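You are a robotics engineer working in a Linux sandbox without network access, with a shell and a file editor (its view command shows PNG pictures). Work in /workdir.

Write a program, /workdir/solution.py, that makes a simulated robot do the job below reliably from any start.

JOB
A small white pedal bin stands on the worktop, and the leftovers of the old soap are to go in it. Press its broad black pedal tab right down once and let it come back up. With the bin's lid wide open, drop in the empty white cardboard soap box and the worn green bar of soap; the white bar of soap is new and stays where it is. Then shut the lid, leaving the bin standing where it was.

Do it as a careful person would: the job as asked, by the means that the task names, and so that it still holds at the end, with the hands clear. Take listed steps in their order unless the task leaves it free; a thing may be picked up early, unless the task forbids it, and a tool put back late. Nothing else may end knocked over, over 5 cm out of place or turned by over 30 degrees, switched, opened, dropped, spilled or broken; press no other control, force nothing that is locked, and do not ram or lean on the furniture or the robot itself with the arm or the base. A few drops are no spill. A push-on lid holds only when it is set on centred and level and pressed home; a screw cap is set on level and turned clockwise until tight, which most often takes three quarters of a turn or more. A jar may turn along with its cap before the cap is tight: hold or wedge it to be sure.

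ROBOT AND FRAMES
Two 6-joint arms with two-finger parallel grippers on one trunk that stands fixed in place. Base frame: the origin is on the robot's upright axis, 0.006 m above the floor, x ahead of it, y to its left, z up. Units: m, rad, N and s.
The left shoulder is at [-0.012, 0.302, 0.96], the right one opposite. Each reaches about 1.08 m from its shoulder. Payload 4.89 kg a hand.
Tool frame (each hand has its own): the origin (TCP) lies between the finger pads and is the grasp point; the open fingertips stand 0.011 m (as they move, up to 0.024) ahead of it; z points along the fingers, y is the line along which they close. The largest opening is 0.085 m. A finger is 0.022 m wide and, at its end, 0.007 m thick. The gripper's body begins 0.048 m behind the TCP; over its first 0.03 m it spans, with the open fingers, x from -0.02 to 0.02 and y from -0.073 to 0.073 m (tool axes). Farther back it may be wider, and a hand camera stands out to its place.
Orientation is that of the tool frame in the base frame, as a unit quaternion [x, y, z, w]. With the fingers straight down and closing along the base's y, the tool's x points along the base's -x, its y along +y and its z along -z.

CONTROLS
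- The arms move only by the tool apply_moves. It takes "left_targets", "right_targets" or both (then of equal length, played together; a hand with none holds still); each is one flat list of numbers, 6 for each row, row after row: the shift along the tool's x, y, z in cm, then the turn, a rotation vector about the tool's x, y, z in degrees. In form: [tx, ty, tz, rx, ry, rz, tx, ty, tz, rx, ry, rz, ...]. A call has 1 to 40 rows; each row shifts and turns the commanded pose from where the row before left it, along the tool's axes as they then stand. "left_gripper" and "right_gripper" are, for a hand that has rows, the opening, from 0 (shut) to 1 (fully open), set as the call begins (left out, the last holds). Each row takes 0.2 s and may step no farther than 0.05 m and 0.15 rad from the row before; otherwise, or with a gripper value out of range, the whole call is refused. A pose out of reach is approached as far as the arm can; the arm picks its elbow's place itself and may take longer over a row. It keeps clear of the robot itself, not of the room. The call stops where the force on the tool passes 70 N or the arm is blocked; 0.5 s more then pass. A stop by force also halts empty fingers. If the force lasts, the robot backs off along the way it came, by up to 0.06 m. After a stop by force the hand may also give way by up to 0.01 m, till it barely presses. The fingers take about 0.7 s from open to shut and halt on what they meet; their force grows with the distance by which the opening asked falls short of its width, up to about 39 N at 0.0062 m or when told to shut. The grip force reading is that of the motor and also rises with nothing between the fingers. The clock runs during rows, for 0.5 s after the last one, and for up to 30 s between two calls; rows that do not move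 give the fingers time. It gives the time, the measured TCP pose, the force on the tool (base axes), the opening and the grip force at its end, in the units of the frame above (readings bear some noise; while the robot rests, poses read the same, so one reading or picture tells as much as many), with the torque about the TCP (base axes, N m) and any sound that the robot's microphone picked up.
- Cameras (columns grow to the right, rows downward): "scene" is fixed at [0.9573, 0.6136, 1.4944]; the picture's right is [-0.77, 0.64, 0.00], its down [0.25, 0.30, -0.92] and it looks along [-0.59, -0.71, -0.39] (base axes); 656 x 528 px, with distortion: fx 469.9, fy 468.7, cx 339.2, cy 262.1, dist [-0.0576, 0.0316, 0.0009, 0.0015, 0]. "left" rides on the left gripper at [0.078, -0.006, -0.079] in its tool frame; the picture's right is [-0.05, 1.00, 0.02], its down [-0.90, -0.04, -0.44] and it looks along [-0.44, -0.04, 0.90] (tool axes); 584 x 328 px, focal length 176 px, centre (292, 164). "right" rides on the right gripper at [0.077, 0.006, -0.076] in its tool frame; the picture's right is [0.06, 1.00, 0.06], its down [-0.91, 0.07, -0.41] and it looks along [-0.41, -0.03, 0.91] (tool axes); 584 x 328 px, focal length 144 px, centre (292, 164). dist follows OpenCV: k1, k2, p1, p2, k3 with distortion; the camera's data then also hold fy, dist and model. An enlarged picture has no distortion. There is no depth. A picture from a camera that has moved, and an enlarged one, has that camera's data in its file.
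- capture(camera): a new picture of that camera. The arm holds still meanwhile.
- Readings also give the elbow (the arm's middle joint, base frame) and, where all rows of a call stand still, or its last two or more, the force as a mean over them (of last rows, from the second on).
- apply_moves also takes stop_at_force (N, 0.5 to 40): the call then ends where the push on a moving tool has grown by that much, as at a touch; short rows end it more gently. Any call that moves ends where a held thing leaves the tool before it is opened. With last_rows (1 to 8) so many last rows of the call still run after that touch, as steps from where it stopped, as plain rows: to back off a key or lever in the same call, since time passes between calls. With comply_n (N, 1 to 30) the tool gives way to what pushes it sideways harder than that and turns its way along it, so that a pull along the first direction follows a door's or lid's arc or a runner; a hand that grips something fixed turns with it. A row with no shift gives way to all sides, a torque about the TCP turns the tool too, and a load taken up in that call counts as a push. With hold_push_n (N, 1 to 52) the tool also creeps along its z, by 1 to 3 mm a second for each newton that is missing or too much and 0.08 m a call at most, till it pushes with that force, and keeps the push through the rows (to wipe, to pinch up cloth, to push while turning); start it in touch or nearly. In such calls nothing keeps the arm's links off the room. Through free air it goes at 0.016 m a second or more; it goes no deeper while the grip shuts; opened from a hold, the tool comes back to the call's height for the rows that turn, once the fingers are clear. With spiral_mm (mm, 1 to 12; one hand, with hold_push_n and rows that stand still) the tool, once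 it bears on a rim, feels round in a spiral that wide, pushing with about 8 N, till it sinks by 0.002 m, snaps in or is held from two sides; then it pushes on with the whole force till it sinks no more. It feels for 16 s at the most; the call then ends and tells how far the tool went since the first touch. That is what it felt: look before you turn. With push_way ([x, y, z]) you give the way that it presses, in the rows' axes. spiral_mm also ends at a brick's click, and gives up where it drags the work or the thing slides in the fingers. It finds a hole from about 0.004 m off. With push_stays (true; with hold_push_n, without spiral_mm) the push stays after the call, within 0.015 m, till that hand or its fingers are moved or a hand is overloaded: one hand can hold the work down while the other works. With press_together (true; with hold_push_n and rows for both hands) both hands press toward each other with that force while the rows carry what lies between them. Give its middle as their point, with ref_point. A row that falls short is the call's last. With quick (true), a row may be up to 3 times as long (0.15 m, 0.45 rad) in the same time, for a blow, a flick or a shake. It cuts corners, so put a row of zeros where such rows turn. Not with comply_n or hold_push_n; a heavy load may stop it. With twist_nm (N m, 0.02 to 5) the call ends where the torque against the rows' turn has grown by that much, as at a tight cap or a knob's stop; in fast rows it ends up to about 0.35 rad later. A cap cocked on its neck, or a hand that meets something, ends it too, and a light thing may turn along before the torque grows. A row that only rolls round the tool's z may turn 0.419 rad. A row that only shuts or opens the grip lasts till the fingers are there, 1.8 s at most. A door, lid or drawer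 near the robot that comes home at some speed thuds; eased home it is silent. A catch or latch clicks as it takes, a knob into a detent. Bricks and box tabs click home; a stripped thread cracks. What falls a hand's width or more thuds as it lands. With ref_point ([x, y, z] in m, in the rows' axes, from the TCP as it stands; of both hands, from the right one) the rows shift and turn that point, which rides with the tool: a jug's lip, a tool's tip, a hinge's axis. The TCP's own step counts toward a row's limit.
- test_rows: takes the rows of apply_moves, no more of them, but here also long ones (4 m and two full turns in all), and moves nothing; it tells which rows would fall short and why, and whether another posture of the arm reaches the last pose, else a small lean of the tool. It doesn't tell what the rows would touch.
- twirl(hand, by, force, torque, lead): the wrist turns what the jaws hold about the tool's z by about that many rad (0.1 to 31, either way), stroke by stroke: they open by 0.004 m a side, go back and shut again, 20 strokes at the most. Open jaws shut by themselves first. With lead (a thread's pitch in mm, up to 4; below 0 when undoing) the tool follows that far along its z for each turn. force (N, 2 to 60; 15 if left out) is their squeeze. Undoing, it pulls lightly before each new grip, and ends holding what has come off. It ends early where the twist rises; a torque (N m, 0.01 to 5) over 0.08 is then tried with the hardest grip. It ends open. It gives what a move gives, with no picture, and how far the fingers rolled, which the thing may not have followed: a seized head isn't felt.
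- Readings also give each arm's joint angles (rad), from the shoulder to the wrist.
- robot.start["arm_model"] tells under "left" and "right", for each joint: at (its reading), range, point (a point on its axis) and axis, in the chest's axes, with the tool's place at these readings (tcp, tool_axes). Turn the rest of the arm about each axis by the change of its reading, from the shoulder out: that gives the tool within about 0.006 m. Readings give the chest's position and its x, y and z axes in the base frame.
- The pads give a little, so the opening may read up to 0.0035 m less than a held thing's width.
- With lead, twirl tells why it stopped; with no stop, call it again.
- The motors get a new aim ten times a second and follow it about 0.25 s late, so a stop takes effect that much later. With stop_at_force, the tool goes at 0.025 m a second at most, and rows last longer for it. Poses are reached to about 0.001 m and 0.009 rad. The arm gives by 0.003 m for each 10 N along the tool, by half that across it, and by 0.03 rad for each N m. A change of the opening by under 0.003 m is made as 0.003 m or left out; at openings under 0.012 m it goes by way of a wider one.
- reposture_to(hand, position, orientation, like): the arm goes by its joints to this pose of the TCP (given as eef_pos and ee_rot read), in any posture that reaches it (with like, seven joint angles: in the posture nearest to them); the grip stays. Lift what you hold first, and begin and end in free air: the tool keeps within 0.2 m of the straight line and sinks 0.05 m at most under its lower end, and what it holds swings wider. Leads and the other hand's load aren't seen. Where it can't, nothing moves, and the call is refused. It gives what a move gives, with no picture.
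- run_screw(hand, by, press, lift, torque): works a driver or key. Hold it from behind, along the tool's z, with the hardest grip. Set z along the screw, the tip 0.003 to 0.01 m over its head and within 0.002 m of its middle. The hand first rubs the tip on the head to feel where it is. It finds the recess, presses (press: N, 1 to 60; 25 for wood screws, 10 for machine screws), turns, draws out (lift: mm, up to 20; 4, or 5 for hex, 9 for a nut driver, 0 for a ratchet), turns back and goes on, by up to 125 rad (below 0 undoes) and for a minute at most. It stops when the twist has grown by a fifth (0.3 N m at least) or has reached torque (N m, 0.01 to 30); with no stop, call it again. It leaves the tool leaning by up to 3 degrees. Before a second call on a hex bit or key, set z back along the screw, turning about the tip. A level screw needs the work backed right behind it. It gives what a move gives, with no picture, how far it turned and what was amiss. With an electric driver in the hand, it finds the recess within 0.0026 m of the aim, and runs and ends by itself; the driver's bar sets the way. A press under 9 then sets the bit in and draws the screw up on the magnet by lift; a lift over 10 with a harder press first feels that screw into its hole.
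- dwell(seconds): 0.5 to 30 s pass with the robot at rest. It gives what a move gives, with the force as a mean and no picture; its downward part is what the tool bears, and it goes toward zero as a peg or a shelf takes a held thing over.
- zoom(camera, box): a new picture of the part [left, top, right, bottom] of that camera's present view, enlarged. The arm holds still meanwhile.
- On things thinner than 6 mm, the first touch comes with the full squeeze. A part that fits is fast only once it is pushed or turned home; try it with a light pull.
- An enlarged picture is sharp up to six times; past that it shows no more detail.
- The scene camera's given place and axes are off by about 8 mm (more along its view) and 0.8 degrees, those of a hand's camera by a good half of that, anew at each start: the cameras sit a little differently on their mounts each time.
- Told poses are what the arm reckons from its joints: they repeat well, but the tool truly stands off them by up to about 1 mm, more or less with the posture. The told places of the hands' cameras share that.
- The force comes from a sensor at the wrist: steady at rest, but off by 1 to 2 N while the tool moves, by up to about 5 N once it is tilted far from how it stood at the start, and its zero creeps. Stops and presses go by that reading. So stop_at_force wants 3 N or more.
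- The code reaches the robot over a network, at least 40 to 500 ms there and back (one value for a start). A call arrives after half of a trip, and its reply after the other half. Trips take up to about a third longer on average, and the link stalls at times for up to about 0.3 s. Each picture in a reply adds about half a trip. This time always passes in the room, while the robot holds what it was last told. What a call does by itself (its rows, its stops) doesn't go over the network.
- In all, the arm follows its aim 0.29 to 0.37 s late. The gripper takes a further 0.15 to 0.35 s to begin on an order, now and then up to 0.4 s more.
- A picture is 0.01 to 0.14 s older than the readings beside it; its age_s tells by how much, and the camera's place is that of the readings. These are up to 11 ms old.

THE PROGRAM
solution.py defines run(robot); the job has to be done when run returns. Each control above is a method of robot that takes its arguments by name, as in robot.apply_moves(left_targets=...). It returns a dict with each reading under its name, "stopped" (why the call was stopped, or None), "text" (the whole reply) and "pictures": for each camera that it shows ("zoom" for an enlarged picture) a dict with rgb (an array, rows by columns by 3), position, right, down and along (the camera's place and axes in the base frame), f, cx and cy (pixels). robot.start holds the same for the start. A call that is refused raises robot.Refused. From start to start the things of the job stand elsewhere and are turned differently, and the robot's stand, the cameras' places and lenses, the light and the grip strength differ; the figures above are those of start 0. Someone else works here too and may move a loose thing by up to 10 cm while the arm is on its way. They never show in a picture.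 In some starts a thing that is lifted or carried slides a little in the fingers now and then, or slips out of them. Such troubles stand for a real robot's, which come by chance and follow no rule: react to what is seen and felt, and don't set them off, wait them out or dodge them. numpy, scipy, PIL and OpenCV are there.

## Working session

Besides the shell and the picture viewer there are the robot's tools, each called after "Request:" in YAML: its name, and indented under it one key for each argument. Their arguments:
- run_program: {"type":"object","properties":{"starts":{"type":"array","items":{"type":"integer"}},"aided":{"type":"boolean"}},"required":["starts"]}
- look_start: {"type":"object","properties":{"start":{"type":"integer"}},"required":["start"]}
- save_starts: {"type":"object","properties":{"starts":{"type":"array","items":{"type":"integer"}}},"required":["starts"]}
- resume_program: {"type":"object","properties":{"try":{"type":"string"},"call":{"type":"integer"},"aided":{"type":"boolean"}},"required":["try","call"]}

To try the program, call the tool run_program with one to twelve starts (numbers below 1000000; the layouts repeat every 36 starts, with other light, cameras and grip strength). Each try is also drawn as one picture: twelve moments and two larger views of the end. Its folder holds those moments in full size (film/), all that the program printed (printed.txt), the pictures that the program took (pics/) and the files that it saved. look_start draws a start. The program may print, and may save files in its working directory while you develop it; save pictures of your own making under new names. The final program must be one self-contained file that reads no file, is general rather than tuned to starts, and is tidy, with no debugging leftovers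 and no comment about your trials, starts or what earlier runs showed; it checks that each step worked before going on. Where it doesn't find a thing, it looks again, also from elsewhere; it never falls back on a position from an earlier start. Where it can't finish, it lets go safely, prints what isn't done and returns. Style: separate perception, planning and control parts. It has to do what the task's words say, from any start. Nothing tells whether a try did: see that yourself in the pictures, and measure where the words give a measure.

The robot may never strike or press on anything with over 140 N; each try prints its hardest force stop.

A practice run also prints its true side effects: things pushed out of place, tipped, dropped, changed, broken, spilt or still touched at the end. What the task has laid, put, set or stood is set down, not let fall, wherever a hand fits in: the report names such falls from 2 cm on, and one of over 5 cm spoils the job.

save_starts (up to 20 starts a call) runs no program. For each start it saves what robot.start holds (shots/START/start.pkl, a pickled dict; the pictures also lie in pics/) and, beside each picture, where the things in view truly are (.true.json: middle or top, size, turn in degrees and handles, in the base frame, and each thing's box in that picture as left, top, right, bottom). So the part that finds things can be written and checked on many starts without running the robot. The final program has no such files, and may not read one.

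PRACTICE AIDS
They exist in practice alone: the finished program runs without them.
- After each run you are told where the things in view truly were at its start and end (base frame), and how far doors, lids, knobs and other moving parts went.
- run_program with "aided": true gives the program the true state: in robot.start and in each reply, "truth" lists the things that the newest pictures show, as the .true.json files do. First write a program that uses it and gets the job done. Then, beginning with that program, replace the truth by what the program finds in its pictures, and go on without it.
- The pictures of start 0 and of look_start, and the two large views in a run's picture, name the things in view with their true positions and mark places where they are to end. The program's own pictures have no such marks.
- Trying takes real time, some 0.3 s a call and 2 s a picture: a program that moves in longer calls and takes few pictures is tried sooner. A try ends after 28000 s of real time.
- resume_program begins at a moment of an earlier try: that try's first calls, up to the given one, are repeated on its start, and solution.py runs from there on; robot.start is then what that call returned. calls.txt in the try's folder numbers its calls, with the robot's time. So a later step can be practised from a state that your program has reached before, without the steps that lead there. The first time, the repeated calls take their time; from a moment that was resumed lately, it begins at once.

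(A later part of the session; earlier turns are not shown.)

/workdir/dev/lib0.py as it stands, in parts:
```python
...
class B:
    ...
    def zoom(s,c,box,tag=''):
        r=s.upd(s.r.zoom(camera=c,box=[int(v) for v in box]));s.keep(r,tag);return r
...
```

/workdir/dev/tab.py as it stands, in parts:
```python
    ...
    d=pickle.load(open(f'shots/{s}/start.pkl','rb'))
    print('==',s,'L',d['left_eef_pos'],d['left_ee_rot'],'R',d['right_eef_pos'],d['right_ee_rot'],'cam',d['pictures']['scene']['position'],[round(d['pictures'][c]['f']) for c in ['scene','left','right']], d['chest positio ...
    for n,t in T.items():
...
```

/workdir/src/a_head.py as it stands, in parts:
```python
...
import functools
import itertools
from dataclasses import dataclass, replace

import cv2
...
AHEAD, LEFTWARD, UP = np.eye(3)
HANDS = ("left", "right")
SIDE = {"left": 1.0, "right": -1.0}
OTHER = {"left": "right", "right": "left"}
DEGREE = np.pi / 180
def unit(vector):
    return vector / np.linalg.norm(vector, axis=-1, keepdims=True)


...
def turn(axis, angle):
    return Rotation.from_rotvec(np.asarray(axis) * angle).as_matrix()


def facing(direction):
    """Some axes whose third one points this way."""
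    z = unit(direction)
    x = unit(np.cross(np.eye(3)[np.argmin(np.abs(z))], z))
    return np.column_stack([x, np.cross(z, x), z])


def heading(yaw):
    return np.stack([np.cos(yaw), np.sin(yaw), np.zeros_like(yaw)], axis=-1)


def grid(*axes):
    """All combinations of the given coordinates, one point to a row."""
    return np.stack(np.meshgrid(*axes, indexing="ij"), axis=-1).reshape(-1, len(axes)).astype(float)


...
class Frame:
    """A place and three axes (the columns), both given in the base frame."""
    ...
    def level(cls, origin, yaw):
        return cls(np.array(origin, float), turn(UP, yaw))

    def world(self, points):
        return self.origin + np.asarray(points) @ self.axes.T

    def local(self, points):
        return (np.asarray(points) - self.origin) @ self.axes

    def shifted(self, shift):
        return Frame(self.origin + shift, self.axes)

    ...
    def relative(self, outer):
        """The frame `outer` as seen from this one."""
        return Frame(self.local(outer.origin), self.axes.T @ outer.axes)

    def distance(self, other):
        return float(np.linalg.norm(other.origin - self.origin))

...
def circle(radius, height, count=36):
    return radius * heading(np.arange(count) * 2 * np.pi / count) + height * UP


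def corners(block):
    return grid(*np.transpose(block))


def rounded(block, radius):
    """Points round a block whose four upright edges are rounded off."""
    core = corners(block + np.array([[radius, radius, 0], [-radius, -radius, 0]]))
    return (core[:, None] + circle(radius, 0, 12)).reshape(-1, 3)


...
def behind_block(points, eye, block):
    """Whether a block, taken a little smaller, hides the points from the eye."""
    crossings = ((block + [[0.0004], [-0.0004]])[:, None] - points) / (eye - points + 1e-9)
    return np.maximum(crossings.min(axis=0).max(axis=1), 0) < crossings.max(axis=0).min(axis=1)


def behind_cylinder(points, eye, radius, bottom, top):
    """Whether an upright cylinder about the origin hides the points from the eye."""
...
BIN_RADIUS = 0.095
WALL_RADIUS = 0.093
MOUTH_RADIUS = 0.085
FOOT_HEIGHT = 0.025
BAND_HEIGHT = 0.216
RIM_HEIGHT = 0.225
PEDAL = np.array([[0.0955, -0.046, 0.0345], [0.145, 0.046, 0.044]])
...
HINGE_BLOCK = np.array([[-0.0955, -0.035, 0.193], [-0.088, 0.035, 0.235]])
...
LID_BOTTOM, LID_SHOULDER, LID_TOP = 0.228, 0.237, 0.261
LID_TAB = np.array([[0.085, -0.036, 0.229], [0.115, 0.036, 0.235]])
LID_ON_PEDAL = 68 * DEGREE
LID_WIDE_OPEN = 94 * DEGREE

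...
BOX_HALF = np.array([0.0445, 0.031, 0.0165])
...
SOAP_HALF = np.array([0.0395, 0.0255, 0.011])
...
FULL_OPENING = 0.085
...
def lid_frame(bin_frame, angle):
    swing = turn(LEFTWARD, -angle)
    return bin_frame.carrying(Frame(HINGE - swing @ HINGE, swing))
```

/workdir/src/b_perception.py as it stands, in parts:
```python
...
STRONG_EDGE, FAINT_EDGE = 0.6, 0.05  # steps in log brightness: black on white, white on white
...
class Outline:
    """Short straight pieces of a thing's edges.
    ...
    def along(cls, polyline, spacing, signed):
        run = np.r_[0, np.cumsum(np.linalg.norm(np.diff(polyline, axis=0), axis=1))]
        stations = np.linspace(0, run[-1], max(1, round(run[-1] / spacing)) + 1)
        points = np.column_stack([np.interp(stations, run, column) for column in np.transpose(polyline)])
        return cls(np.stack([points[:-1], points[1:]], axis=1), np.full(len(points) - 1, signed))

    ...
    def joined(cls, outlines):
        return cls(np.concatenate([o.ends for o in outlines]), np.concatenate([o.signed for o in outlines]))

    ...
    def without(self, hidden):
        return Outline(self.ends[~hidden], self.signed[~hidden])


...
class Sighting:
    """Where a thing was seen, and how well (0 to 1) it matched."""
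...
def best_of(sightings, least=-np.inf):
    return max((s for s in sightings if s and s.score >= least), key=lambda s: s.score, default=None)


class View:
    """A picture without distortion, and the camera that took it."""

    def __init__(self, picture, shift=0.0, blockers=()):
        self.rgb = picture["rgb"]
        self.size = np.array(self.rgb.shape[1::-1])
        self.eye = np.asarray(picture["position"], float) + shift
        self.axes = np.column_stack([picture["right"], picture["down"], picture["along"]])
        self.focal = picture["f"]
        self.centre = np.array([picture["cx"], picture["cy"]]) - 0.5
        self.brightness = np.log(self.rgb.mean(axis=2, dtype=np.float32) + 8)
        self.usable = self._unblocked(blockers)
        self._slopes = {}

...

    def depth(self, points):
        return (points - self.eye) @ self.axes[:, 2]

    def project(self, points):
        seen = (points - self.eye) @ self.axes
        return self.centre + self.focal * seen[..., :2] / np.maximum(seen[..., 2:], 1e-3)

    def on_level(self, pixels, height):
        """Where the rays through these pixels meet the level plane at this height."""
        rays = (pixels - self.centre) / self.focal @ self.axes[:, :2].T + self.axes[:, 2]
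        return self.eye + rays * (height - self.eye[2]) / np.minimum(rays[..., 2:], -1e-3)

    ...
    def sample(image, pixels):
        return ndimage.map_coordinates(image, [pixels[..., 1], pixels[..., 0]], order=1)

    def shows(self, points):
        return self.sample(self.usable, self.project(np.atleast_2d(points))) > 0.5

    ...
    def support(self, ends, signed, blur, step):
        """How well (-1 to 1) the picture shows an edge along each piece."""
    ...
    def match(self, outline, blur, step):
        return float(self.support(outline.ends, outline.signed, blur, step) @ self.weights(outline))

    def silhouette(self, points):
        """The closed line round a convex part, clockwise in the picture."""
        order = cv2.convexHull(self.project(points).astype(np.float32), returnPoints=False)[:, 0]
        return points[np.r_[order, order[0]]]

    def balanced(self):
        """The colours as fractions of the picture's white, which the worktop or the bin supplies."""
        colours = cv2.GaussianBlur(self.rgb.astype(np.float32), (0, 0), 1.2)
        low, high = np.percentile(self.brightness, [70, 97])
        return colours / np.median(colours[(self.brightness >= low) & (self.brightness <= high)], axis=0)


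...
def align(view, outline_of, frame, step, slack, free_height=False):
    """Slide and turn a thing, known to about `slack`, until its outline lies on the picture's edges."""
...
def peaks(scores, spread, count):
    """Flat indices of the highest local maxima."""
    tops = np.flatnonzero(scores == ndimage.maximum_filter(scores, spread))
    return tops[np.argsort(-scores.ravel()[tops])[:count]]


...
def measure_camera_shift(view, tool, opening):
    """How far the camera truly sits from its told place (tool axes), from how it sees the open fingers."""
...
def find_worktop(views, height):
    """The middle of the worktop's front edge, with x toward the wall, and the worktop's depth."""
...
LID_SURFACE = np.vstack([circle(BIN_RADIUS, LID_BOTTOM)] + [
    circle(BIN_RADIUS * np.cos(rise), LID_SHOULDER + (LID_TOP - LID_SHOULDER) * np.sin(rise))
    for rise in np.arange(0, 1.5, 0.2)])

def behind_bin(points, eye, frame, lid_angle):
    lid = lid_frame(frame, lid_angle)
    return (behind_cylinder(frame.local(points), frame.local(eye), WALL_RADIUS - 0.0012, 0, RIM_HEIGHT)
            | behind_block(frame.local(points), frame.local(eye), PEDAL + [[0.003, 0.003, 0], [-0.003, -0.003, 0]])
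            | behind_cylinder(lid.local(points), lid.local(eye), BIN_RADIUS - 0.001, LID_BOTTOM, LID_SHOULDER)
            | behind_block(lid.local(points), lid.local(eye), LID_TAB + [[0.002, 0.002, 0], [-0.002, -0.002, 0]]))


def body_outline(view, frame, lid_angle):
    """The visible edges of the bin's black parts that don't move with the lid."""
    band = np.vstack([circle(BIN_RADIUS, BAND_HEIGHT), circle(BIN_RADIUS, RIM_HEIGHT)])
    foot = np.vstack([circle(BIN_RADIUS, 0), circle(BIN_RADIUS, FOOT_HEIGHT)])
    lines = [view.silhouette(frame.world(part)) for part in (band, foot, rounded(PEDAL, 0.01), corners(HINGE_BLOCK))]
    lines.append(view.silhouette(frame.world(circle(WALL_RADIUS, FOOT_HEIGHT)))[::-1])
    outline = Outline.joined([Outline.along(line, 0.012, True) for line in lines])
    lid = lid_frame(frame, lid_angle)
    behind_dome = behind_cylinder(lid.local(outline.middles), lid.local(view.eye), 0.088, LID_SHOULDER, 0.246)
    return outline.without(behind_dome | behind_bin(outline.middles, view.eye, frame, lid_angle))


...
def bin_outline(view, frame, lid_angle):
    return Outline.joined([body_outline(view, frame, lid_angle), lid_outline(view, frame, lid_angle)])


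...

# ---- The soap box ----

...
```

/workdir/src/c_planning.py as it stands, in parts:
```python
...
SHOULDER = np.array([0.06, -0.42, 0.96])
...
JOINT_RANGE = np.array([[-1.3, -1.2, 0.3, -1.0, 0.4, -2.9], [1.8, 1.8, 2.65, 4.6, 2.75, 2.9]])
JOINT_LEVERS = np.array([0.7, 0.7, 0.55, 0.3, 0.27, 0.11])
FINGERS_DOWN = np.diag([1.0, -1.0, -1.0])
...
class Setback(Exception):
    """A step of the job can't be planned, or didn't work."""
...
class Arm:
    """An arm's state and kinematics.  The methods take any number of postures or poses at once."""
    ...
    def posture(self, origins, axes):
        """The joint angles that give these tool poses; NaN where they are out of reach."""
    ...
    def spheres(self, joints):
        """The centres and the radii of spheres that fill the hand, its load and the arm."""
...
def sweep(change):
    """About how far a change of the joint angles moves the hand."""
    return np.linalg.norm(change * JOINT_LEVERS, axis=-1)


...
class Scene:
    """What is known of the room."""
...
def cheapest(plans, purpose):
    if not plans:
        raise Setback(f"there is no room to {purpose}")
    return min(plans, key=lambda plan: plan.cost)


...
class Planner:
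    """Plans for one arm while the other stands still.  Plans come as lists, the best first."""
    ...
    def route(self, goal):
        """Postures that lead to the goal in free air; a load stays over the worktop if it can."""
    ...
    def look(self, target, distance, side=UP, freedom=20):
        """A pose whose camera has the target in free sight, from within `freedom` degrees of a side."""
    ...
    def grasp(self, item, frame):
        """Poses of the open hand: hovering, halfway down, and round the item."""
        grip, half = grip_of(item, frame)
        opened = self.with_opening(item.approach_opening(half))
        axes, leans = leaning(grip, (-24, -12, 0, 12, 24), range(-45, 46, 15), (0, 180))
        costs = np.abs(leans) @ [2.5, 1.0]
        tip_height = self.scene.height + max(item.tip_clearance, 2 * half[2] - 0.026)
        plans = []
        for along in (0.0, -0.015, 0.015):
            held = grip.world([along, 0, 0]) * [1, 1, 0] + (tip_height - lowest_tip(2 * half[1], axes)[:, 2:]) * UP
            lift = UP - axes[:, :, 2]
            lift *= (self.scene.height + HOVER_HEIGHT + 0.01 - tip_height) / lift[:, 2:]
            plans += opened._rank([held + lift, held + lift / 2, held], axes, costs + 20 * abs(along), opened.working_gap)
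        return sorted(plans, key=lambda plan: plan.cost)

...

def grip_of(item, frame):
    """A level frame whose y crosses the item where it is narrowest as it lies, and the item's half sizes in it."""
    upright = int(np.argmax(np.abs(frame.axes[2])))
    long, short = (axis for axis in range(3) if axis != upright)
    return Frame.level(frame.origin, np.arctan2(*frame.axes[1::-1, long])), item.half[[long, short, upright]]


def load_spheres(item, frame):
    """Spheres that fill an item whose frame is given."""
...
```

```bash
cd /workdir && python3 - <<'E'
s=open('/workdir/src/b_perception.py').read()
a=s.index('def body_outline');b=s.index('# ---- The soap box')
s=s[:a]+'''def bin_outline(view, frame, lid_angle, parts=("rings", "dome", "pedal", "hinge", "tab")):
    """The visible edges of these parts; all but the lid's dome are black."""
    lid = lid_frame(frame, lid_angle)
    lines = [(view.silhouette((lid if name in ("dome", "tab") else frame).world(points)), name != "dome")
             for name, points in BIN_PARTS if name in parts]
    if "rings" in parts:
        lines.append((view.silhouette(frame.world(circle(WALL_RADIUS, FOOT_HEIGHT)))[::-1], True))
    outline = Outline.joined([Outline.along(line, 0.012, signed) for line, signed in lines])
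    return outline.without(behind_bin(outline.middles, view.eye, frame, lid_angle))


def propose_bins(views, heights, count=3):
    """Places where a white drum seems to stand between two black rings."""
    xs, ys = np.arange(0.3, 0.95, 0.006), np.arange(-0.5, 0.5, 0.006)
    places = grid(xs, ys, heights)
    scores = np.zeros(len(places))
    for view in views:
        lines = cv2.morphologyEx(view.brightness, cv2.MORPH_BLACKHAT, np.ones((9, 9), np.uint8))
        lines = cv2.GaussianBlur(np.minimum(lines, 0.7), (0, 0), 1.5) * view.usable
        dark = np.clip(np.percentile(view.brightness, 90) - 0.5 - view.brightness, 0, 0.7) * view.usable
        bearing = np.arctan2(*(view.eye - places)[:, 1::-1].T)
        near_side = places[:, None] + BIN_RADIUS * heading(bearing[:, None] + np.linspace(-1.0, 1.0, 9))

        def mean_at(image, level):
            return view.sample(image, view.project(near_side + level * UP)).mean(axis=1)

        scores += mean_at(lines, FOOT_HEIGHT / 2) + mean_at(lines, (BAND_HEIGHT + RIM_HEIGHT) / 2)
        scores -= np.mean([mean_at(2 * lines + dark, level) for level in (0.09, 0.16)], axis=0)
    return places[peaks(scores.reshape(len(xs), len(ys), -1), 9, count)]


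def fit_bin(views, frame, outline_of, free_height):
    """The mean of what the views that show the bin well make of it."""
    fits = [align(view, outline_of, frame, STRONG_EDGE, 0.015, free_height) for view in views]
    best = best_of(fits)
    agreeing = [fit.frame for fit in fits if fit is best or fit.score >= 0.7 * best.score
                and fit.frame.distance(best.frame) < 0.025 and fit.frame.angle(best.frame) < 0.15]
    mean = Frame(np.mean([each.origin for each in agreeing], axis=0),
                 Rotation.from_matrix([each.axes for each in agreeing]).mean().as_matrix())
    return Sighting(mean, float(np.mean([fit.score for fit in fits])))


def refine_bin(views, frame, lid_angle, free_height=False):
    return fit_bin(views, frame, functools.partial(bin_outline, lid_angle=lid_angle), free_height)


def find_bin(views, heights, lid_angle):
    """Find the bin's rings, then the turn that puts the most of pedal, tab and hinge on something black."""
    rings = functools.partial(bin_outline, lid_angle=0.0, parts=("rings",))
    drum = best_of(fit_bin(views, Frame.level(place, 0.0), rings, len(heights) > 1)
                   for place in propose_bins(views, heights))

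    def evidence(frame):
        outlines = [bin_outline(view, frame, lid_angle, ("pedal", "hinge", "tab", "dome")) for view in views]
        return sum((view.support(outline.ends, outline.signed, 2.2, STRONG_EDGE) - 0.1) @ view.shows(outline.middles)
                   for view, outline in zip(views, outlines))

    turned = max((Frame.level(drum.frame.origin, yaw) for yaw in np.arange(0, 360, 4) * DEGREE), key=evidence)
    return refine_bin(views, turned, lid_angle, len(heights) > 1)


def measure_lid(view, frame):
    """The lid's angle, or None where the picture doesn't tell."""
    body = functools.partial(bin_outline, lid_angle=0.0, parts=("rings", "pedal", "hinge"))
    frame = Frame(align(view, body, frame, STRONG_EDGE, 0.008).frame.origin, frame.axes)

    def score(angle, blur):
        return view.match(bin_outline(view, frame, angle, ("dome", "tab")), blur, STRONG_EDGE / 2)

    rough = max(np.arange(0, 98, 2) * DEGREE, key=lambda angle: score(angle, 4.0))
    fine = max(rough + np.arange(-2, 2.1, 0.5) * DEGREE, key=lambda angle: score(angle, 2.2))
    return fine if score(fine, 2.2) > 0.2 else None


'''+s[b:]
s=s.replace('''

def behind_bin(''','''BIN_PARTS = [("rings", np.vstack([circle(BIN_RADIUS, BAND_HEIGHT), circle(BIN_RADIUS, RIM_HEIGHT)])),
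             ("rings", np.vstack([circle(BIN_RADIUS, 0), circle(BIN_RADIUS, FOOT_HEIGHT)])),
             ("pedal", rounded(PEDAL, 0.01)), ("hinge", corners(HINGE_BLOCK)),
             ("dome", LID_SURFACE), ("tab", rounded(LID_TAB, 0.005))]


def behind_bin(''')
s=s.replace('''            | behind_block(lid.local(points), lid.local(eye), LID_TAB''','''            | behind_cylinder(lid.local(points), lid.local(eye), 0.085, LID_SHOULDER, 0.246)
            | behind_block(lid.local(points), lid.local(eye), LID_TAB''')
s=s.replace('''        return self.sample(self.usable, self.project(np.atleast_2d(points))) > 0.5''','''        return (self.sample(self.usable, self.project(points)) > 0.5) & (self.depth(points) > 0.01)''')
s+='''# ---- The things to throw away ----

def white_mask(view):
    return view.balanced().min(axis=-1) > 0.3


def area_in_bin(view, mask, frame):
    """How much of the bin's floor, seen through its mouth, a mask covers."""
    pixels = np.argwhere(mask * view.usable)[:, ::-1]
    at_rim = frame.local(view.on_level(pixels, frame.origin[2] + RIM_HEIGHT))
    count = np.count_nonzero(np.hypot(at_rim[:, 0], at_rim[:, 1]) < MOUTH_RADIUS - 0.012)
    return count * (view.depth(frame.world(0.04 * UP)) / view.focal) ** 2


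@dataclass(frozen=True, eq=False)
class Item:
    """How a thing is recognised and held."""

    name: str
    half: np.ndarray
    overhang: float  # beyond its body, along its x
    squeeze: float  # by which the opening asked falls short of its width
    find: Callable
    mask: Callable
    least_area: float  # of the mask in the bin that shows it lying there


BOX = Item("the soap box", BOX_HALF, 0.032, 0.003, find_box, white_mask, 16e-4)
SOAP = Item("the green soap", SOAP_HALF, 0.0, 0.004, find_soap, green_mask, 2e-4)


'''
open('/workdir/src/b_perception.py','w').write(s)
s=open('/workdir/src/a_head.py').read()
s=s.replace("import itertools\n","import itertools\nfrom collections.abc import Callable\n")
open('/workdir/src/a_head.py','w').write(s)
s=open('/workdir/src/c_planning.py').read()
s=s.replace("item.approach_opening(half)","loose_opening(2 * half[1])").replace("max(item.tip_clearance, 2 * half[2] - 0.026)","max(0.003, 2 * half[2] - 0.025)")
s=s.replace('''def grip_of(''','''def loose_opening(width):
    return min(width + 0.026, FULL_OPENING)


def grip_of(''')
open('/workdir/src/c_planning.py','w').write(s)
E
cat > src/d_control.py <<'E'
# =============================================================================
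# Control
# =============================================================================

# How far a hand goes in one row of 0.2 s; it turns by up to TURN_PER_METRE times that.
BRISK, STEADY, GENTLE, CREEPING = 0.04, 0.025, 0.005, 0.001
TURN_PER_METRE = 3.2
ROWS_PER_CALL = 40
TOUCH_FORCE = 5.0
NO_LOAD = np.zeros((0, 4))


def rows_along(pose_at, pace):
    """Rows for apply_moves along a way, given as origins and axes for shares from 0 to 1."""

    def rows(count):
        origins, axes = pose_at(np.linspace(0, 1, count + 1)[:, None])
        shifts = np.einsum("ni,nij->nj", np.diff(origins, axis=0), axes[:-1])
        return shifts, Rotation.from_matrix(np.swapaxes(axes[:-1], 1, 2) @ axes[1:]).as_rotvec()

    longest_shift, longest_turn = (np.linalg.norm(part, axis=1).max() for part in rows(30))
    shifts, turns = rows(1 + int(30 * max(longest_shift / pace, longest_turn / TURN_PER_METRE / max(pace, 0.02))))
    return np.hstack([shifts * 100, turns / DEGREE])


def straight_rows(start, end, pace):
    spin = Rotation.from_matrix(start.axes.T @ end.axes).as_rotvec()
    return rows_along(lambda shares: (start.origin + shares * (end.origin - start.origin),
                                      start.axes @ Rotation.from_rotvec(shares * spin).as_matrix()), pace)


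class Hands:
    """The robot's arms, grippers and hand cameras, addressed in the base frame.

    The methods that move return why they were stopped, or None.
    """

    def __init__(self, robot):
        self.robot = robot
        self.readings = robot.start
        self.loads = dict.fromkeys(HANDS, NO_LOAD)
        self.first_views = {hand: View(robot.start["pictures"][hand]) for hand in HANDS}
        self.first_tools = {hand: self.tool(hand) for hand in HANDS}
        self.camera_shifts = dict.fromkeys(HANDS, np.zeros(3))

    def tool(self, hand):
        return Frame(np.array(self.readings[f"{hand}_eef_pos"]),
                     Rotation.from_quat(self.readings[f"{hand}_ee_rot"]).as_matrix())

    def opening(self, hand):
        return float(np.clip(self.readings[f"{hand}_width"], 0, FULL_OPENING))

    def force(self, hand):
        return np.array(self.readings[f"{hand}_contact_force"])

    def arm(self, hand):
        joints = np.delete(self.readings[f"{hand}_joint angles"], 2)  # the third reading is no joint
        return Arm(hand, joints, self.opening(hand), self.loads[hand])

    def _play(self, hand, rows, **options):
        for batch in np.array_split(rows, -(-len(rows) // ROWS_PER_CALL)):
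            self.readings = self.robot.apply_moves(**{f"{hand}_targets": batch.ravel().tolist()}, **options)
            if self.readings["stopped"]:
                break
        return self.readings["stopped"]

    def move(self, hand, poses, pace=STEADY, **options):
        """Go through the poses in straight lines."""
        legs = itertools.pairwise([self.tool(hand), *poses])
        return self._play(hand, np.vstack([straight_rows(*leg, pace) for leg in legs]), **options)

    def feel(self, hand, poses):
        """Go through the poses slowly, and stop at a touch."""
        return self.move(hand, poses, GENTLE, stop_at_force=TOUCH_FORCE)

    def shift(self, hand, by, pace=STEADY, **options):
        return self.move(hand, [self.tool(hand).shifted(by)], pace, **options)

    def travel(self, hand, postures):
        """Go through the postures by even joint motions, pausing at each so that no corner is cut."""
        arm, pace = self.arm(hand), STEADY if len(self.loads[hand]) else BRISK
        rows = []
        for start, end in itertools.pairwise(postures):
            rows += [rows_along(lambda shares: arm.pose(start + shares * (end - start)), pace), np.zeros((1, 6))]
        return self._play(hand, np.vstack(rows))

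    def set_opening(self, hand, opening):
        if abs(opening - self.opening(hand)) > 0.002:
            self._play(hand, np.zeros((6, 6)), **{f"{hand}_gripper": float(opening / FULL_OPENING)})

    def wait(self, seconds):
        self.readings = self.robot.dwell(seconds=seconds)

    def view(self, hand, points=None, mask_arms=True):
        """A new picture from a hand's camera, enlarged to take in just these points if any are given."""
        tool, first = self.tool(hand), self.first_views[hand]
        low, high = np.zeros(2), first.size
        if points is not None:
            pixels = first.project(self.first_tools[hand].world(tool.local(points)))
            low = np.clip(pixels.min(axis=0), 0, first.size - 60)
            high = np.clip(pixels.max(axis=0), low + 60, first.size)
        picture = self.robot.zoom(camera=hand, box=[int(edge) for edge in (*low, *high)])["pictures"]["zoom"]
        view = View(picture, tool.axes @ self.camera_shifts[hand])
        for arm in map(self.arm, HANDS if mask_arms else ()):
            view.mask_spheres(*arm.spheres(arm.joints))
        return view

    def calibrate_camera(self, hand):
        tool = self.tool(hand)
        fingers = tool.world(grid((-0.02, 0.025), (-0.06, 0.06), (-0.02, 0.02)))
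        shift = measure_camera_shift(self.view(hand, fingers, mask_arms=False), tool, self.opening(hand))
        if shift.score > 0.33:
            self.camera_shifts[hand] = self.camera_shifts[hand] + shift.frame.origin


E
cat > src/e_job.py <<'E'
# =============================================================================
# The job
# =============================================================================

SURVEY_PLACES = ((0.48, 0.33, 1.34), (0.58, 0.24, 1.38), (0.40, 0.20, 1.36))  # of the left hand
WORKTOP_HEIGHTS = np.arange(0.79, 0.90, 0.015)
LEAST_BIN_SCORE, LEAST_FAR_SCORE, LEAST_NEAR_SCORE = 0.25, 0.3, 0.45


def persist(step, tries):
    """Do a step, beginning it anew after a setback."""
    for _ in range(tries - 1):
        try:
            return step()
        except Setback as setback:
            print(f"Trying again, as {setback}.")
    return step()


def expect(condition, complaint):
    if not condition:
        raise Setback(complaint)


class Job:
    def __init__(self, robot):
        self.hands = Hands(robot)
        self.scene = None
        self.last_seen = {}

    # ---- Getting about ----

    def planner(self, hand):
        return Planner(self.scene, self.hands.arm(hand), self.hands.arm(OTHER[hand]))

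    def go_to(self, plan):
        """Travel to the first pose of a plan."""
        stopped = self.hands.travel(plan.hand, self.planner(plan.hand).route(plan.postures[0]))
        expect(not stopped, f"the {plan.hand} arm was stopped ({stopped})")

    def look_from(self, hand, target, distance, side=UP, freedom=20):
        self.go_to(cheapest(self.planner(hand).look(target, distance, side, freedom), "look"))

    def stand_by(self, hand):
        """Draw a hand back to its own side, with the bin in view."""
        self.look_from(hand, self.scene.bin.world(0.2 * UP), 0.62, np.array([-0.2, SIDE[hand], 0.8]), 14)

    # ---- Looking ----

    def survey(self):
        """Find the bin, the worktop and what lies on it."""
        for place in SURVEY_PLACES:
            for hand in HANDS:
                self.hands.set_opening(hand, FULL_OPENING)
                pose = Frame(np.multiply(place, [1, SIDE[hand], 1]), turn(UP, np.pi) @ FINGERS_DOWN)
                expect(not self.hands.move(hand, [pose], BRISK), f"the {hand} arm is blocked")
                self.hands.calibrate_camera(hand)
            wide = [self.hands.view(hand) for hand in HANDS]
            rough = find_bin(wide, WORKTOP_HEIGHTS, 0.0).frame
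            close = [self.hands.view(hand, rough.world(bin_bounds(0.0))) for hand in HANDS]
            found = refine_bin(close, rough, 0.0, free_height=True)
            if found.score >= LEAST_BIN_SCORE:
                break
        else:
            raise Setback("the bin is nowhere to be seen")
        self.scene = Scene(*find_worktop(wide, found.frame.origin[2]), found.frame)
        spots = {hand: self.scene.worktop.world([0.24, 0.36 * SIDE[hand], 0]) for hand in HANDS}
        tiles = [self.view_worktop(hand, spot, (0.27, 0.36)) for hand, spot in spots.items()]
        for item in (BOX, SOAP):
            found = best_of((item.find(*tile, self.scene.height) for tile in tiles), LEAST_FAR_SCORE)
            self.last_seen[item] = found and found.frame

    def view_worktop(self, hand, spot, reach):
        """A view of the worktop round a spot, with the bin masked, and the x and y ranges of that region."""
        region = np.column_stack([spot[:2] - reach, spot[:2] + reach])
        view = self.hands.view(hand, grid(*region, [self.scene.height]))
        mask_bin(view, self.scene.bin, self.scene.lid_angle)
        return view, region

    def bin_has_moved(self, hand):
        """Check the bin's place in a hand's present view, and take note of a new one."""
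        known, lid_angle = self.scene.bin, self.scene.lid_angle

        def fit(frame):
            return refine_bin([self.hands.view(hand, frame.world(bin_bounds(lid_angle)))], frame, lid_angle)

        found = fit(known)
        if found.score < LEAST_BIN_SCORE or found.frame.distance(known) > 0.012:
            found = best_of([found, fit(find_bin([self.hands.view(hand)], [self.scene.height], lid_angle).frame)])
        moved = found.score >= LEAST_BIN_SCORE and (found.frame.distance(known) > 0.012 or found.frame.angle(known) > 0.12)
        if moved:
            self.scene = replace(self.scene, bin=found.frame)
        return moved

    def face_lid(self, hand):
        """Go where the lid is seen about edge-on, so that its angle shows well."""
        homeward = unit((SHOULDER * self.hands.arm(hand).mirror - self.scene.bin.origin) * [1, 1, 0])
        hinge_axis = self.scene.bin.axes[:, 1]
        side = np.copysign(1, hinge_axis @ homeward) * hinge_axis + 0.5 * homeward + UP
        self.look_from(hand, self.scene.bin.world(0.22 * UP), 0.52, side, 24)

    def lid_angle(self, hand):
        angle = measure_lid(self.hands.view(hand, self.scene.bin.world(bin_bounds(LID_WIDE_OPEN))), self.scene.bin)
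        expect(angle is not None, "the lid can't be made out")
        self.scene = replace(self.scene, lid_angle=max(angle, 0.0))
        return angle

    def search(self, item):
        """Look over the worktop piece by piece for an item that isn't where it was."""
        spots = self.scene.worktop.world(grid((0.14, 0.38), (-0.52, -0.26, 0.0, 0.26, 0.52), [0]))
        near = self.last_seen[item] or self.scene.bin
        for spot in sorted(spots, key=lambda spot: np.linalg.norm(spot - near.origin)):
            hand = "left" if spot[1] > 0 else "right"
            self.stand_by(OTHER[hand])
            self.hands.set_opening(hand, FULL_OPENING)
            for plan in self.planner(hand).look(spot, 0.46):
                self.go_to(plan)
                found = item.find(*self.view_worktop(hand, spot, 0.23), self.scene.height)
                if found and found.score >= LEAST_NEAR_SCORE:
                    return found.frame
        return None

    def lies_in_bin(self, hand, item):
        self.look_from(hand, self.scene.bin.world(0.04 * UP), 0.4, UP, 8)
        view = self.hands.view(hand, self.scene.bin.world(circle(0.12, RIM_HEIGHT)))
        return area_in_bin(view, item.mask(view), self.scene.bin) >= item.least_area

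    # ---- Opening ----

    def reach_for_pedal(self):
        """Bring one hand just over the pedal, with the other watching the lid."""
        press = plan_opening(self.planner(hand) for hand in HANDS)
        presser, helper = press.hand, OTHER[press.hand]
        self.stand_by(helper)
        self.hands.set_opening(presser, 0.0)
        self.go_to(press)
        self.face_lid(helper)
        hover, over = press.poses[:2]
        if self.bin_has_moved(helper) or self.hands.feel(presser, [over]) or self.bin_has_moved(helper):
            self.hands.move(presser, [hover])
            raise Setback("the pedal isn't free where it was seen")
        return press

    def press_to_stop(self, press):
        """Press the pedal until it gives no more, which also tells the worktop's exact height."""
        hand, bottom = press.hand, press.poses[-1]
        self.hands.move(hand, [bottom.shifted(0.007 * UP)], CREEPING, stop_at_force=40)
        for _ in range(14):
            before = self.hands.tool(hand).origin[2]
            self.hands.shift(hand, -0.0016 * UP, CREEPING)
            height = self.hands.tool(hand).origin[2]
            error = (height - bottom.origin[2]) * UP
            if before - height < 0.0007 and error[2] < 0.009:
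                self.scene = replace(self.scene, worktop=self.scene.worktop.shifted(error), bin=self.scene.bin.shifted(error))
                return
            if error[2] < -0.009:
                break
        raise Setback("the pedal's stop wasn't felt")

    def open_lid(self):
        """Press the pedal once, take the raised lid over, let the pedal up and swing the lid back till it stays."""
        press = persist(self.reach_for_pedal, 4)
        presser, helper = press.hand, OTHER[press.hand]
        try:
            self.press_to_stop(press)
            raised = self.lid_angle(helper)
            expect(raised > LID_ON_PEDAL - 15 * DEGREE, "the pedal didn't raise the lid")
            self.hands.set_opening(helper, 0.0)
            swing = cheapest(self.planner(helper).swing(raising_angles(raised)), "take the lid over")
            self.go_to(swing)
            clear, off, holding, halfway, catching, *pushes = swing.poses
            expect(not self.hands.feel(helper, [off, holding]), "something is in the way of the lid")
        finally:
            self.hands.move(presser, press.poses[1:2], GENTLE)
            self.hands.move(presser, press.poses[:1])
        self.face_lid(presser)
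        for push in pushes:
            self.hands.feel(helper, [halfway] * (push is pushes[0]) + [catching, push])
            self.hands.wait(1.0)
            self.hands.move(helper, [catching], GENTLE)
            self.hands.wait(1.5)
            if self.lid_angle(presser) > LID_STAYS:
                break
        self.hands.move(helper, [off, clear])
        expect(self.scene.lid_angle > LID_STAYS, "the lid doesn't stay open")

    # ---- Throwing away ----

    def hover_over(self, item):
        """Bring a hand over the item, following it if it has been moved; the plan to grasp it."""
        frame = self.last_seen[item]
        for _ in range(6):
            frame = frame or self.search(item)
            expect(frame, f"{item.name} is nowhere to be seen")
            self.last_seen[item] = frame
            hand = "left" if frame.origin[1] > 0 else "right"
            self.stand_by(OTHER[hand])
            grasp = cheapest(self.planner(hand).grasp(item, frame), f"grasp {item.name}")
            self.hands.set_opening(hand, loose_opening(2 * grip_of(item, frame)[1][1]))
            self.go_to(grasp)
            found = best_of([item.find(*self.view_worktop(hand, frame.origin, 0.11), self.scene.height)], LEAST_NEAR_SCORE)
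            frame = found and found.frame
            if frame:
                self.last_seen[item] = frame
                grasp = cheapest(self.planner(hand).grasp(item, frame), f"grasp {item.name}")
                if sweep(grasp.postures[0] - self.hands.arm(hand).joints) < 0.03:
                    return grasp
        raise Setback(f"{item.name} can't be made out from close by")

    def pick_up(self, item):
        grasp = self.hover_over(item)
        hand, frame = grasp.hand, self.last_seen[item]
        hover, halfway, held = grasp.poses
        width = 2 * grip_of(item, frame)[1][1]
        self.hands.move(hand, [hover])
        self.hands.feel(hand, [halfway, held])
        if self.hands.tool(hand).distance(held) < 0.005:
            self.hands.set_opening(hand, width - item.squeeze)
        if not width - item.squeeze + 0.0008 < self.hands.opening(hand) < width + 0.005:
            self.hands.set_opening(hand, loose_opening(width))
            self.hands.move(hand, [hover])
            raise Setback(f"the fingers didn't close on {item.name}")
        self.hands.loads[hand] = load_spheres(item, self.hands.tool(hand).relative(frame))
        return grasp, loose_opening(width)

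    def carry_to_bin(self, item, grasp, release_opening):
        hand = grasp.hand
        expect(not self.hands.move(hand, grasp.poses[:1]), f"{item.name} didn't come up")
        for _ in range(3):
            drop = cheapest(self.planner(hand).drop(release_opening), f"drop {item.name} in")
            self.go_to(drop)
            if not self.bin_has_moved(OTHER[hand]):
                break
        self.hands.feel(hand, drop.poses[1:])
        self.release(hand, release_opening)
        self.hands.move(hand, drop.poses[:1])

    def release(self, hand, opening):
        self.hands.set_opening(hand, opening)
        self.hands.loads[hand] = NO_LOAD

    def throw_away(self, item):
        grasp, release_opening = self.pick_up(item)
        try:
            self.carry_to_bin(item, grasp, release_opening)
        except Setback as setback:
            print(setback)
            self.release(grasp.hand, release_opening)
        expect(self.lies_in_bin(grasp.hand, item), f"{item.name} isn't in the bin")

    # ---- Shutting ----

    def shut_lid(self):
        """Tip the lid forward past its balance, from where it sinks shut on its damper."""
        for hand in HANDS:
            self.stand_by(hand)
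        angles = np.linspace(self.scene.lid_angle, LID_ON_PEDAL, 4)
        swing = cheapest([plan for hand in HANDS for plan in self.planner(hand).swing(angles)], "reach behind the lid")
        self.hands.set_opening(swing.hand, 0.0)
        self.go_to(swing)
        expect(not self.bin_has_moved(OTHER[swing.hand]), "the bin has been moved")
        self.hands.feel(swing.hand, swing.poses[1:])
        self.hands.move(swing.hand, swing.poses[-2::-1])
        self.hands.wait(2.0)
        self.face_lid(swing.hand)
        expect(self.lid_angle(swing.hand) < 3 * DEGREE, "the lid didn't shut")


def run(robot):
    job = Job(robot)
    steps = [("find the bin", job.survey, 1),
             ("press the pedal and open the lid wide", job.open_lid, 1),
             ("drop the soap box in", functools.partial(job.throw_away, BOX), 5),
             ("drop the green soap in", functools.partial(job.throw_away, SOAP), 5),
             ("shut the lid", job.shut_lid, 3)]
    for index, (_, step, tries) in enumerate(steps):
        try:
            persist(step, tries)
        except (Setback, robot.Refused) as trouble:
            print(f"Stopping, as {trouble}. Not done: {', '.join(name for name, *_ in steps[index:])}.")
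            return
    print("The soap box and the green soap are in the bin, and its lid is shut.")
E
python3 - <<'E'
s=open('/workdir/src/b_perception.py').read()
a=s.index('        self.usable = self._unblocked');b=s.index('    def depth(')
s=s[:a]+'''        self.usable = np.pad(np.ones(self.size[::-1] - 4, np.float32), 2)
        self._slopes = {}

    def mask(self, points):
        """Leave out the part of the picture that a convex thing covers."""
        points = points[self.depth(points) > 0.004]
        if len(points) > 2:
            cv2.fillConvexPoly(self.usable, cv2.convexHull(np.round(self.project(points)).astype(np.int32)), 0)
            self._slopes.clear()

    def mask_spheres(self, centres, radii):
        for centre, radius in zip(centres, radii):
            if self.depth(centre) > 0.01 and np.linalg.norm(centre - self.eye) > 1.8 * radius:
                self.mask(centre + circle(1.1 * radius, 0, 12) @ facing(centre - self.eye).T)

'''+s[b:]
s=s.replace("shift=0.0, blockers=()","shift=0.0")
s=s.replace('''def behind_bin(''','''def bin_bounds(lid_angle):
    """Points round the bin and all that its lid sweeps up to this angle, with some room to spare."""
    upright = Frame(np.zeros(3), np.eye(3))
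    lids = [lid_frame(upright, angle).world(circle(0.13, LID_SHOULDER)) for angle in np.linspace(0, lid_angle, 3)]
    return np.vstack([circle(0.16, 0.0), *lids])


def mask_bin(view, frame, lid_angle):
    view.mask(frame.world(np.vstack([circle(BIN_RADIUS + 0.003, level) for level in (0, RIM_HEIGHT)])))
    for name, points in BIN_PARTS:
        padded = (points[:, None] + circle(0.003, 0, 4)).reshape(-1, 3)
        view.mask((lid_frame(frame, lid_angle) if name in ("dome", "tab") else frame).world(padded))


def behind_bin(''',1)
open('/workdir/src/b_perception.py','w').write(s)
s=open('/workdir/src/c_planning.py').read()
s=s.replace('''def loose_opening(''','''def raising_angles(raised):
    """Where the lid is held, halfway, where it is caught should it sink back, and ever farther pushes."""
    holding, catching = raised - 2 * DEGREE, 84 * DEGREE
    return np.r_[holding, (holding + catching) / 2, catching, np.array([92, 94, 96]) * DEGREE]


def plan_opening(planners):
    """The press of the pedal that best leaves the other hand room to take the lid over."""
    options = []
    for planner in planners:
        aside = replace(planner.other, joints=JOINTS_ASIDE)
        for press in replace(planner, other=aside).press():
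            presser = replace(planner.arm, joints=press.postures[1], opening=0.0)
            helping = Planner(replace(planner.scene, lid_angle=LID_ON_PEDAL), planner.other, presser)
            options += [replace(press, cost=press.cost + swing.cost)
                        for swing in helping.swing(raising_angles(LID_ON_PEDAL))]
    return cheapest(options, "work the pedal and the lid")


def loose_opening(''')
s=s.replace("JOINT_LEVERS =","JOINTS_ASIDE = np.array([-0.5, -0.2, 1.1, 0.9, 1.57, 0.0])\nJOINT_LEVERS =")
open('/workdir/src/c_planning.py','w').write(s)
s=open('/workdir/src/a_head.py').read()
s=s.replace("LID_WIDE_OPEN = 94 * DEGREE","LID_STAYS = 91 * DEGREE\nLID_WIDE_OPEN = 94 * DEGREE")
open('/workdir/src/a_head.py','w').write(s)
E
cat > dev/t5.py <<'E'
# offline planning test over many bin poses
from common import *
rng=np.random.default_rng(int(sys.argv[1]))
def arm_at(h,p):
    a=Arm(h,np.zeros(6),0.085,NO_LOAD);return replace(a,joints=a.posture(np.multiply(p,[1,SIDE[h],1]),turn(UP,np.pi)@FINGERS_DOWN))
a=Arm('left',np.array([0.546,0.103,0.826,0.929,1.571,0.546]),0,NO_LOAD);o,R=a.pose(a.joints);print(o,R.round(2).tolist(),a.posture(o,R))
class H:
    def __init__(s):s.a={h:arm_at(h,SURVEY_PLACES[0]) for h in HANDS};s.log=[]
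    def arm(s,h):return s.a[h]
    def travel(s,h,P):s.log.append('%d:%.1f'%(len(P)-2,sweep(np.diff(P,axis=0)).sum()));s.set(h,joints=P[-1])
    def set(s,h,**k):s.a[h]=replace(s.a[h],**k)
def tilt(p):return int(np.degrees(np.arccos(-p.poses[0].axes[2,2]))+.5)
for k in range(int(sys.argv[2])):
    fx=rng.uniform(.32,.42);x=min(.70,fx+rng.uniform(.11,.33));y=rng.uniform(-.17,.12);yw=rng.uniform(-180,180);z=.84
    j=Job.__new__(Job);j.hands=h=H();j.scene=Scene(Frame.level([fx,0,z],0),.75,Frame.level([x,y,z],yw*DEGREE));t=time.time();out='%.2f %.2f %4d '%(x,y,yw)
    try:
        p=plan_opening(j.planner(q) for q in HANDS);P,Q=p.hand,OTHER[p.hand];out+='press %s %d c%.1f '%(P[0],tilt(p),p.cost)
        j.stand_by(Q);h.set(P,opening=0);j.go_to(p);j.face_lid(Q);h.set(P,joints=p.postures[-1]);j.scene=replace(j.scene,lid_angle=LID_ON_PEDAL);h.set(Q,opening=0)
        s=cheapest(j.planner(Q).swing(raising_angles(LID_ON_PEDAL)),'swing');out+='swing %d c%.1f '%(tilt(s),s.cost);j.go_to(s);h.set(Q,joints=s.postures[2]);h.set(P,joints=p.postures[0]);j.face_lid(P);h.set(Q,joints=s.postures[0]);j.scene=replace(j.scene,lid_angle=LID_WIDE_OPEN)
        for it,hd in((BOX,'left'),(SOAP,'right')):
            while 1:
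                f=Frame.level([fx+rng.uniform(.04,.25),SIDE[hd]*rng.uniform(.09,.56),z+it.half[2]],rng.uniform(0,6.3))
                if f.distance(j.scene.bin)>.18 and np.linalg.norm(j.scene.bin.local(f.origin)-[.12,0,0])>.11:break
            j.stand_by(OTHER[hd]);g=cheapest(j.planner(hd).grasp(it,f),'grasp');h.set(hd,opening=.08);j.go_to(g);h.set(hd,load=load_spheres(it,g.poses[-1].relative(f)),opening=2*it.half[1])
            d=cheapest(j.planner(hd).drop(loose_opening(2*it.half[1])),'drop');j.go_to(d);out+='grasp %d c%.1f drop %d h%.3f '%(tilt(g),g.cost,tilt(d),d.poses[1].origin[2]-z-RIM_HEIGHT);h.set(hd,load=NO_LOAD,opening=.08)
            j.look_from(hd,j.scene.bin.world(0.04*UP),0.4,UP,8)
        for q in HANDS:j.stand_by(q)
        s=cheapest([pl for q in HANDS for pl in j.planner(q).swing(np.linspace(LID_WIDE_OPEN,LID_ON_PEDAL,4))],'shut');out+='shut %s %d c%.1f '%(s.hand[0],tilt(s),s.cost);h.set(s.hand,opening=0);j.go_to(s);j.face_lid(s.hand)
    except Setback as e:out+='FAIL '+str(e)
    print(out,'t%.0f'%(time.time()-t),' '.join('%d=%s'%(i,l) for i,l in enumerate(h.log) if l[0]=='2' or float(l[2:])>1.5),flush=True)
E
nproc; python3 dev/t5.py 0 14
```

```text
2
[0.38159572 0.06785432 1.37541262] [[-1.0, -0.0, 0.0], [0.0, 1.0, 0.0], [-0.0, 0.0, -1.0]] [0.546 0.103 0.826 0.929 1.571 0.546]
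0.55 -0.16 -174 press l 40 c2.9 swing 60 c1.4 grasp 0 c0.4 drop 30 h0.008 grasp 0 c0.6 drop 0 h-0.002 shut l 62 c1.9  t4 
0.51 0.08 -167 press r 38 c3.0 swing 60 c1.5 grasp 0 c0.5 drop 0 h0.040 grasp 0 c0.5 drop 0 h-0.002 shut l 47 c1.4  t4 7=2:0.7/workdir/dev/t5.py:12: RuntimeWarning: invalid value encountered in arccos
  def tilt(p):return int(np.degrees(np.arccos(-p.poses[0].axes[2,2]))+.5)
Traceback (most recent call last):
  File "/workdir/dev/t5.py", line 25, in <module>
    d=cheapest(j.planner(hd).drop(loose_opening(2*it.half[1])),'drop');j.go_to(d);out+='grasp %d c%.1f drop %d h%.3f '%(tilt(g),g.cost,tilt(d),d.poses[1].origin[2]-z-RIM_HEIGHT);h.set(hd,load=NO_LOAD,opening=.08)
                                                                                                                                       ~~~~^^^
  File "/workdir/dev/t5.py", line 12, in tilt
    def tilt(p):return int(np.degrees(np.arccos(-p.poses[0].axes[2,2]))+.5)
                       ~~~^^^^^^^^^^^^^^^^^^^^^^^^^^^^^^^^^^^^^^^^^^^^^^^^^
ValueError: cannot convert float NaN to integer
```

```bash
cd /workdir && sed -i 's/np.arccos(-p.poses\[0\].axes\[2,2\])/np.arccos(min(1,-p.poses[0].axes[2,2]))/' dev/t5.py && export OMP_NUM_THREADS=1 OPENBLAS_NUM_THREADS=1 && (python3 dev/t5.py 0 40 > /tmp/a.txt & python3 dev/t5.py 1 40 > /tmp/b.txt; wait); sed -n 4,16p /tmp/a.txt; echo; grep -h FAIL /tmp/a.txt /tmp/b.txt
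```

```text
0.65 -0.06 -131 press l 40 c2.8 swing 60 c1.0 grasp 0 c0.4 drop 21 h0.011 grasp 0 c0.5 drop 0 h-0.002 shut l 42 c0.9  t3 7=2:0.8
0.59 -0.08   33 FAIL there is no room to work the pedal and the lid t0 
0.55 0.09  -98 press r 40 c3.0 swing 62 c1.7 grasp 15 c1.1 drop 15 h-0.000 grasp 0 c0.5 drop 0 h-0.002 shut l 30 c0.8  t8 4=2:1.4 5=2:1.7 7=2:0.6
0.52 -0.11 -147 press l 40 c2.9 swing 60 c1.4 grasp 0 c0.5 drop 21 h0.011 grasp 0 c0.8 drop 0 h-0.002 shut l 42 c1.0  t3 7=2:0.8
0.58 0.10  -21 FAIL there is no room to work the pedal and the lid t0 
0.64 -0.05   43 FAIL there is no room to work the pedal and the lid t0 
0.70 -0.04   92 press l 38 c3.8 swing 64 c2.3 grasp 0 c0.6 drop 30 h0.008 grasp 0 c0.6 drop 15 h0.017 shut r 34 c0.8  t4 4=2:1.4 11=2:1.0
0.55 0.04  153 press r 40 c2.9 swing 60 c1.3 grasp 0 c0.5 drop 21 h0.011 grasp 0 c0.5 drop 0 h-0.002 shut r 54 c1.0  t4 11=2:1.0
0.53 0.06  152 press r 40 c2.9 swing 60 c1.3 grasp 0 c0.4 drop 21 h0.011 grasp 15 c1.0 drop 0 h-0.002 shut r 54 c1.0  t3 11=2:0.9
0.50 0.04 -174 press r 38 c3.0 swing 60 c1.4 grasp 0 c0.5 drop 21 h0.011 grasp 0 c0.6 drop 0 h-0.002 shut l 47 c1.4  t4 4=2:1.5 7=2:0.7
0.56 0.11   22 FAIL there is no room to work the pedal and the lid t0 
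0.51 0.09  -98 press r 40 c2.9 swing 62 c1.6 grasp 0 c0.7 drop 0 h0.040 grasp 0 c0.6 drop 0 h-0.002 shut l 30 c0.8  t11 4=2:1.5 5=2:1.8 7=2:1.0
0.70 -0.06   18 FAIL there is no room to work the pedal and the lid t0 

0.59 -0.08   33 FAIL there is no room to work the pedal and the lid t0 
0.58 0.10  -21 FAIL there is no room to work the pedal and the lid t0 
0.64 -0.05   43 FAIL there is no room to work the pedal and the lid t0 
0.56 0.11   22 FAIL there is no room to work the pedal and the lid t0 
0.70 -0.06   18 FAIL there is no room to work the pedal and the lid t0 
0.68 -0.13  -33 FAIL there is no room to work the pedal and the lid t0 
0.53 0.07  -30 FAIL there is no room to work the pedal and the lid t0 
0.69 0.05  -68 FAIL there is no room to work the pedal and the lid t0 
0.65 0.09    3 FAIL there is no room to work the pedal and the lid t0 
0.66 0.06   -6 FAIL there is no room to work the pedal and the lid t0 
0.65 0.10   -8 FAIL there is no room to work the pedal and the lid t0 
0.49 0.04   78 FAIL there is no room to work the pedal and the lid t1 
0.63 -0.15  -91 FAIL there is no room to work the pedal and the lid t0 
0.69 -0.13  161 press l 40 c2.8 swing 76 c1.3 grasp 0 c0.4 drop 21 h0.011 grasp 0 c0.7 drop 0 h-0.002 FAIL there is no room to shut t3 5=1:1.6
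0.55 -0.04 -157 press r 40 c3.1 swing 62 c1.5 FAIL the right arm finds no free way t3 
0.46 0.02   79 FAIL there is no room to work the pedal and the lid t0 
0.58 -0.11   50 FAIL there is no room to work the pedal and the lid t0 
0.70 -0.13   -6 FAIL there is no room to work the pedal and the lid t0 
0.63 0.02  -24 FAIL there is no room to work the pedal and the lid t0 
0.66 0.06  -56 FAIL there is no room to work the pedal and the lid t0 
0.60 0.07   81 FAIL there is no room to work the pedal and the lid t0 
0.68 0.05   34 FAIL there is no room to work the pedal and the lid t0 
0.52 0.07  -39 FAIL there is no room to work the pedal and the lid t0 
0.67 0.03    7 FAIL there is no room to work the pedal and the lid t0 
0.52 -0.01   43 FAIL there is no room to work the pedal and the lid t0 
0.54 0.10   53 FAIL there is no room to work the pedal and the lid t0 
0.50 -0.15 -103 FAIL there is no room to work the pedal and the lid t0 
0.66 -0.17  -48 FAIL there is no room to work the pedal and the lid t1 
0.69 -0.12   45 FAIL there is no room to work the pedal and the lid t0 
```

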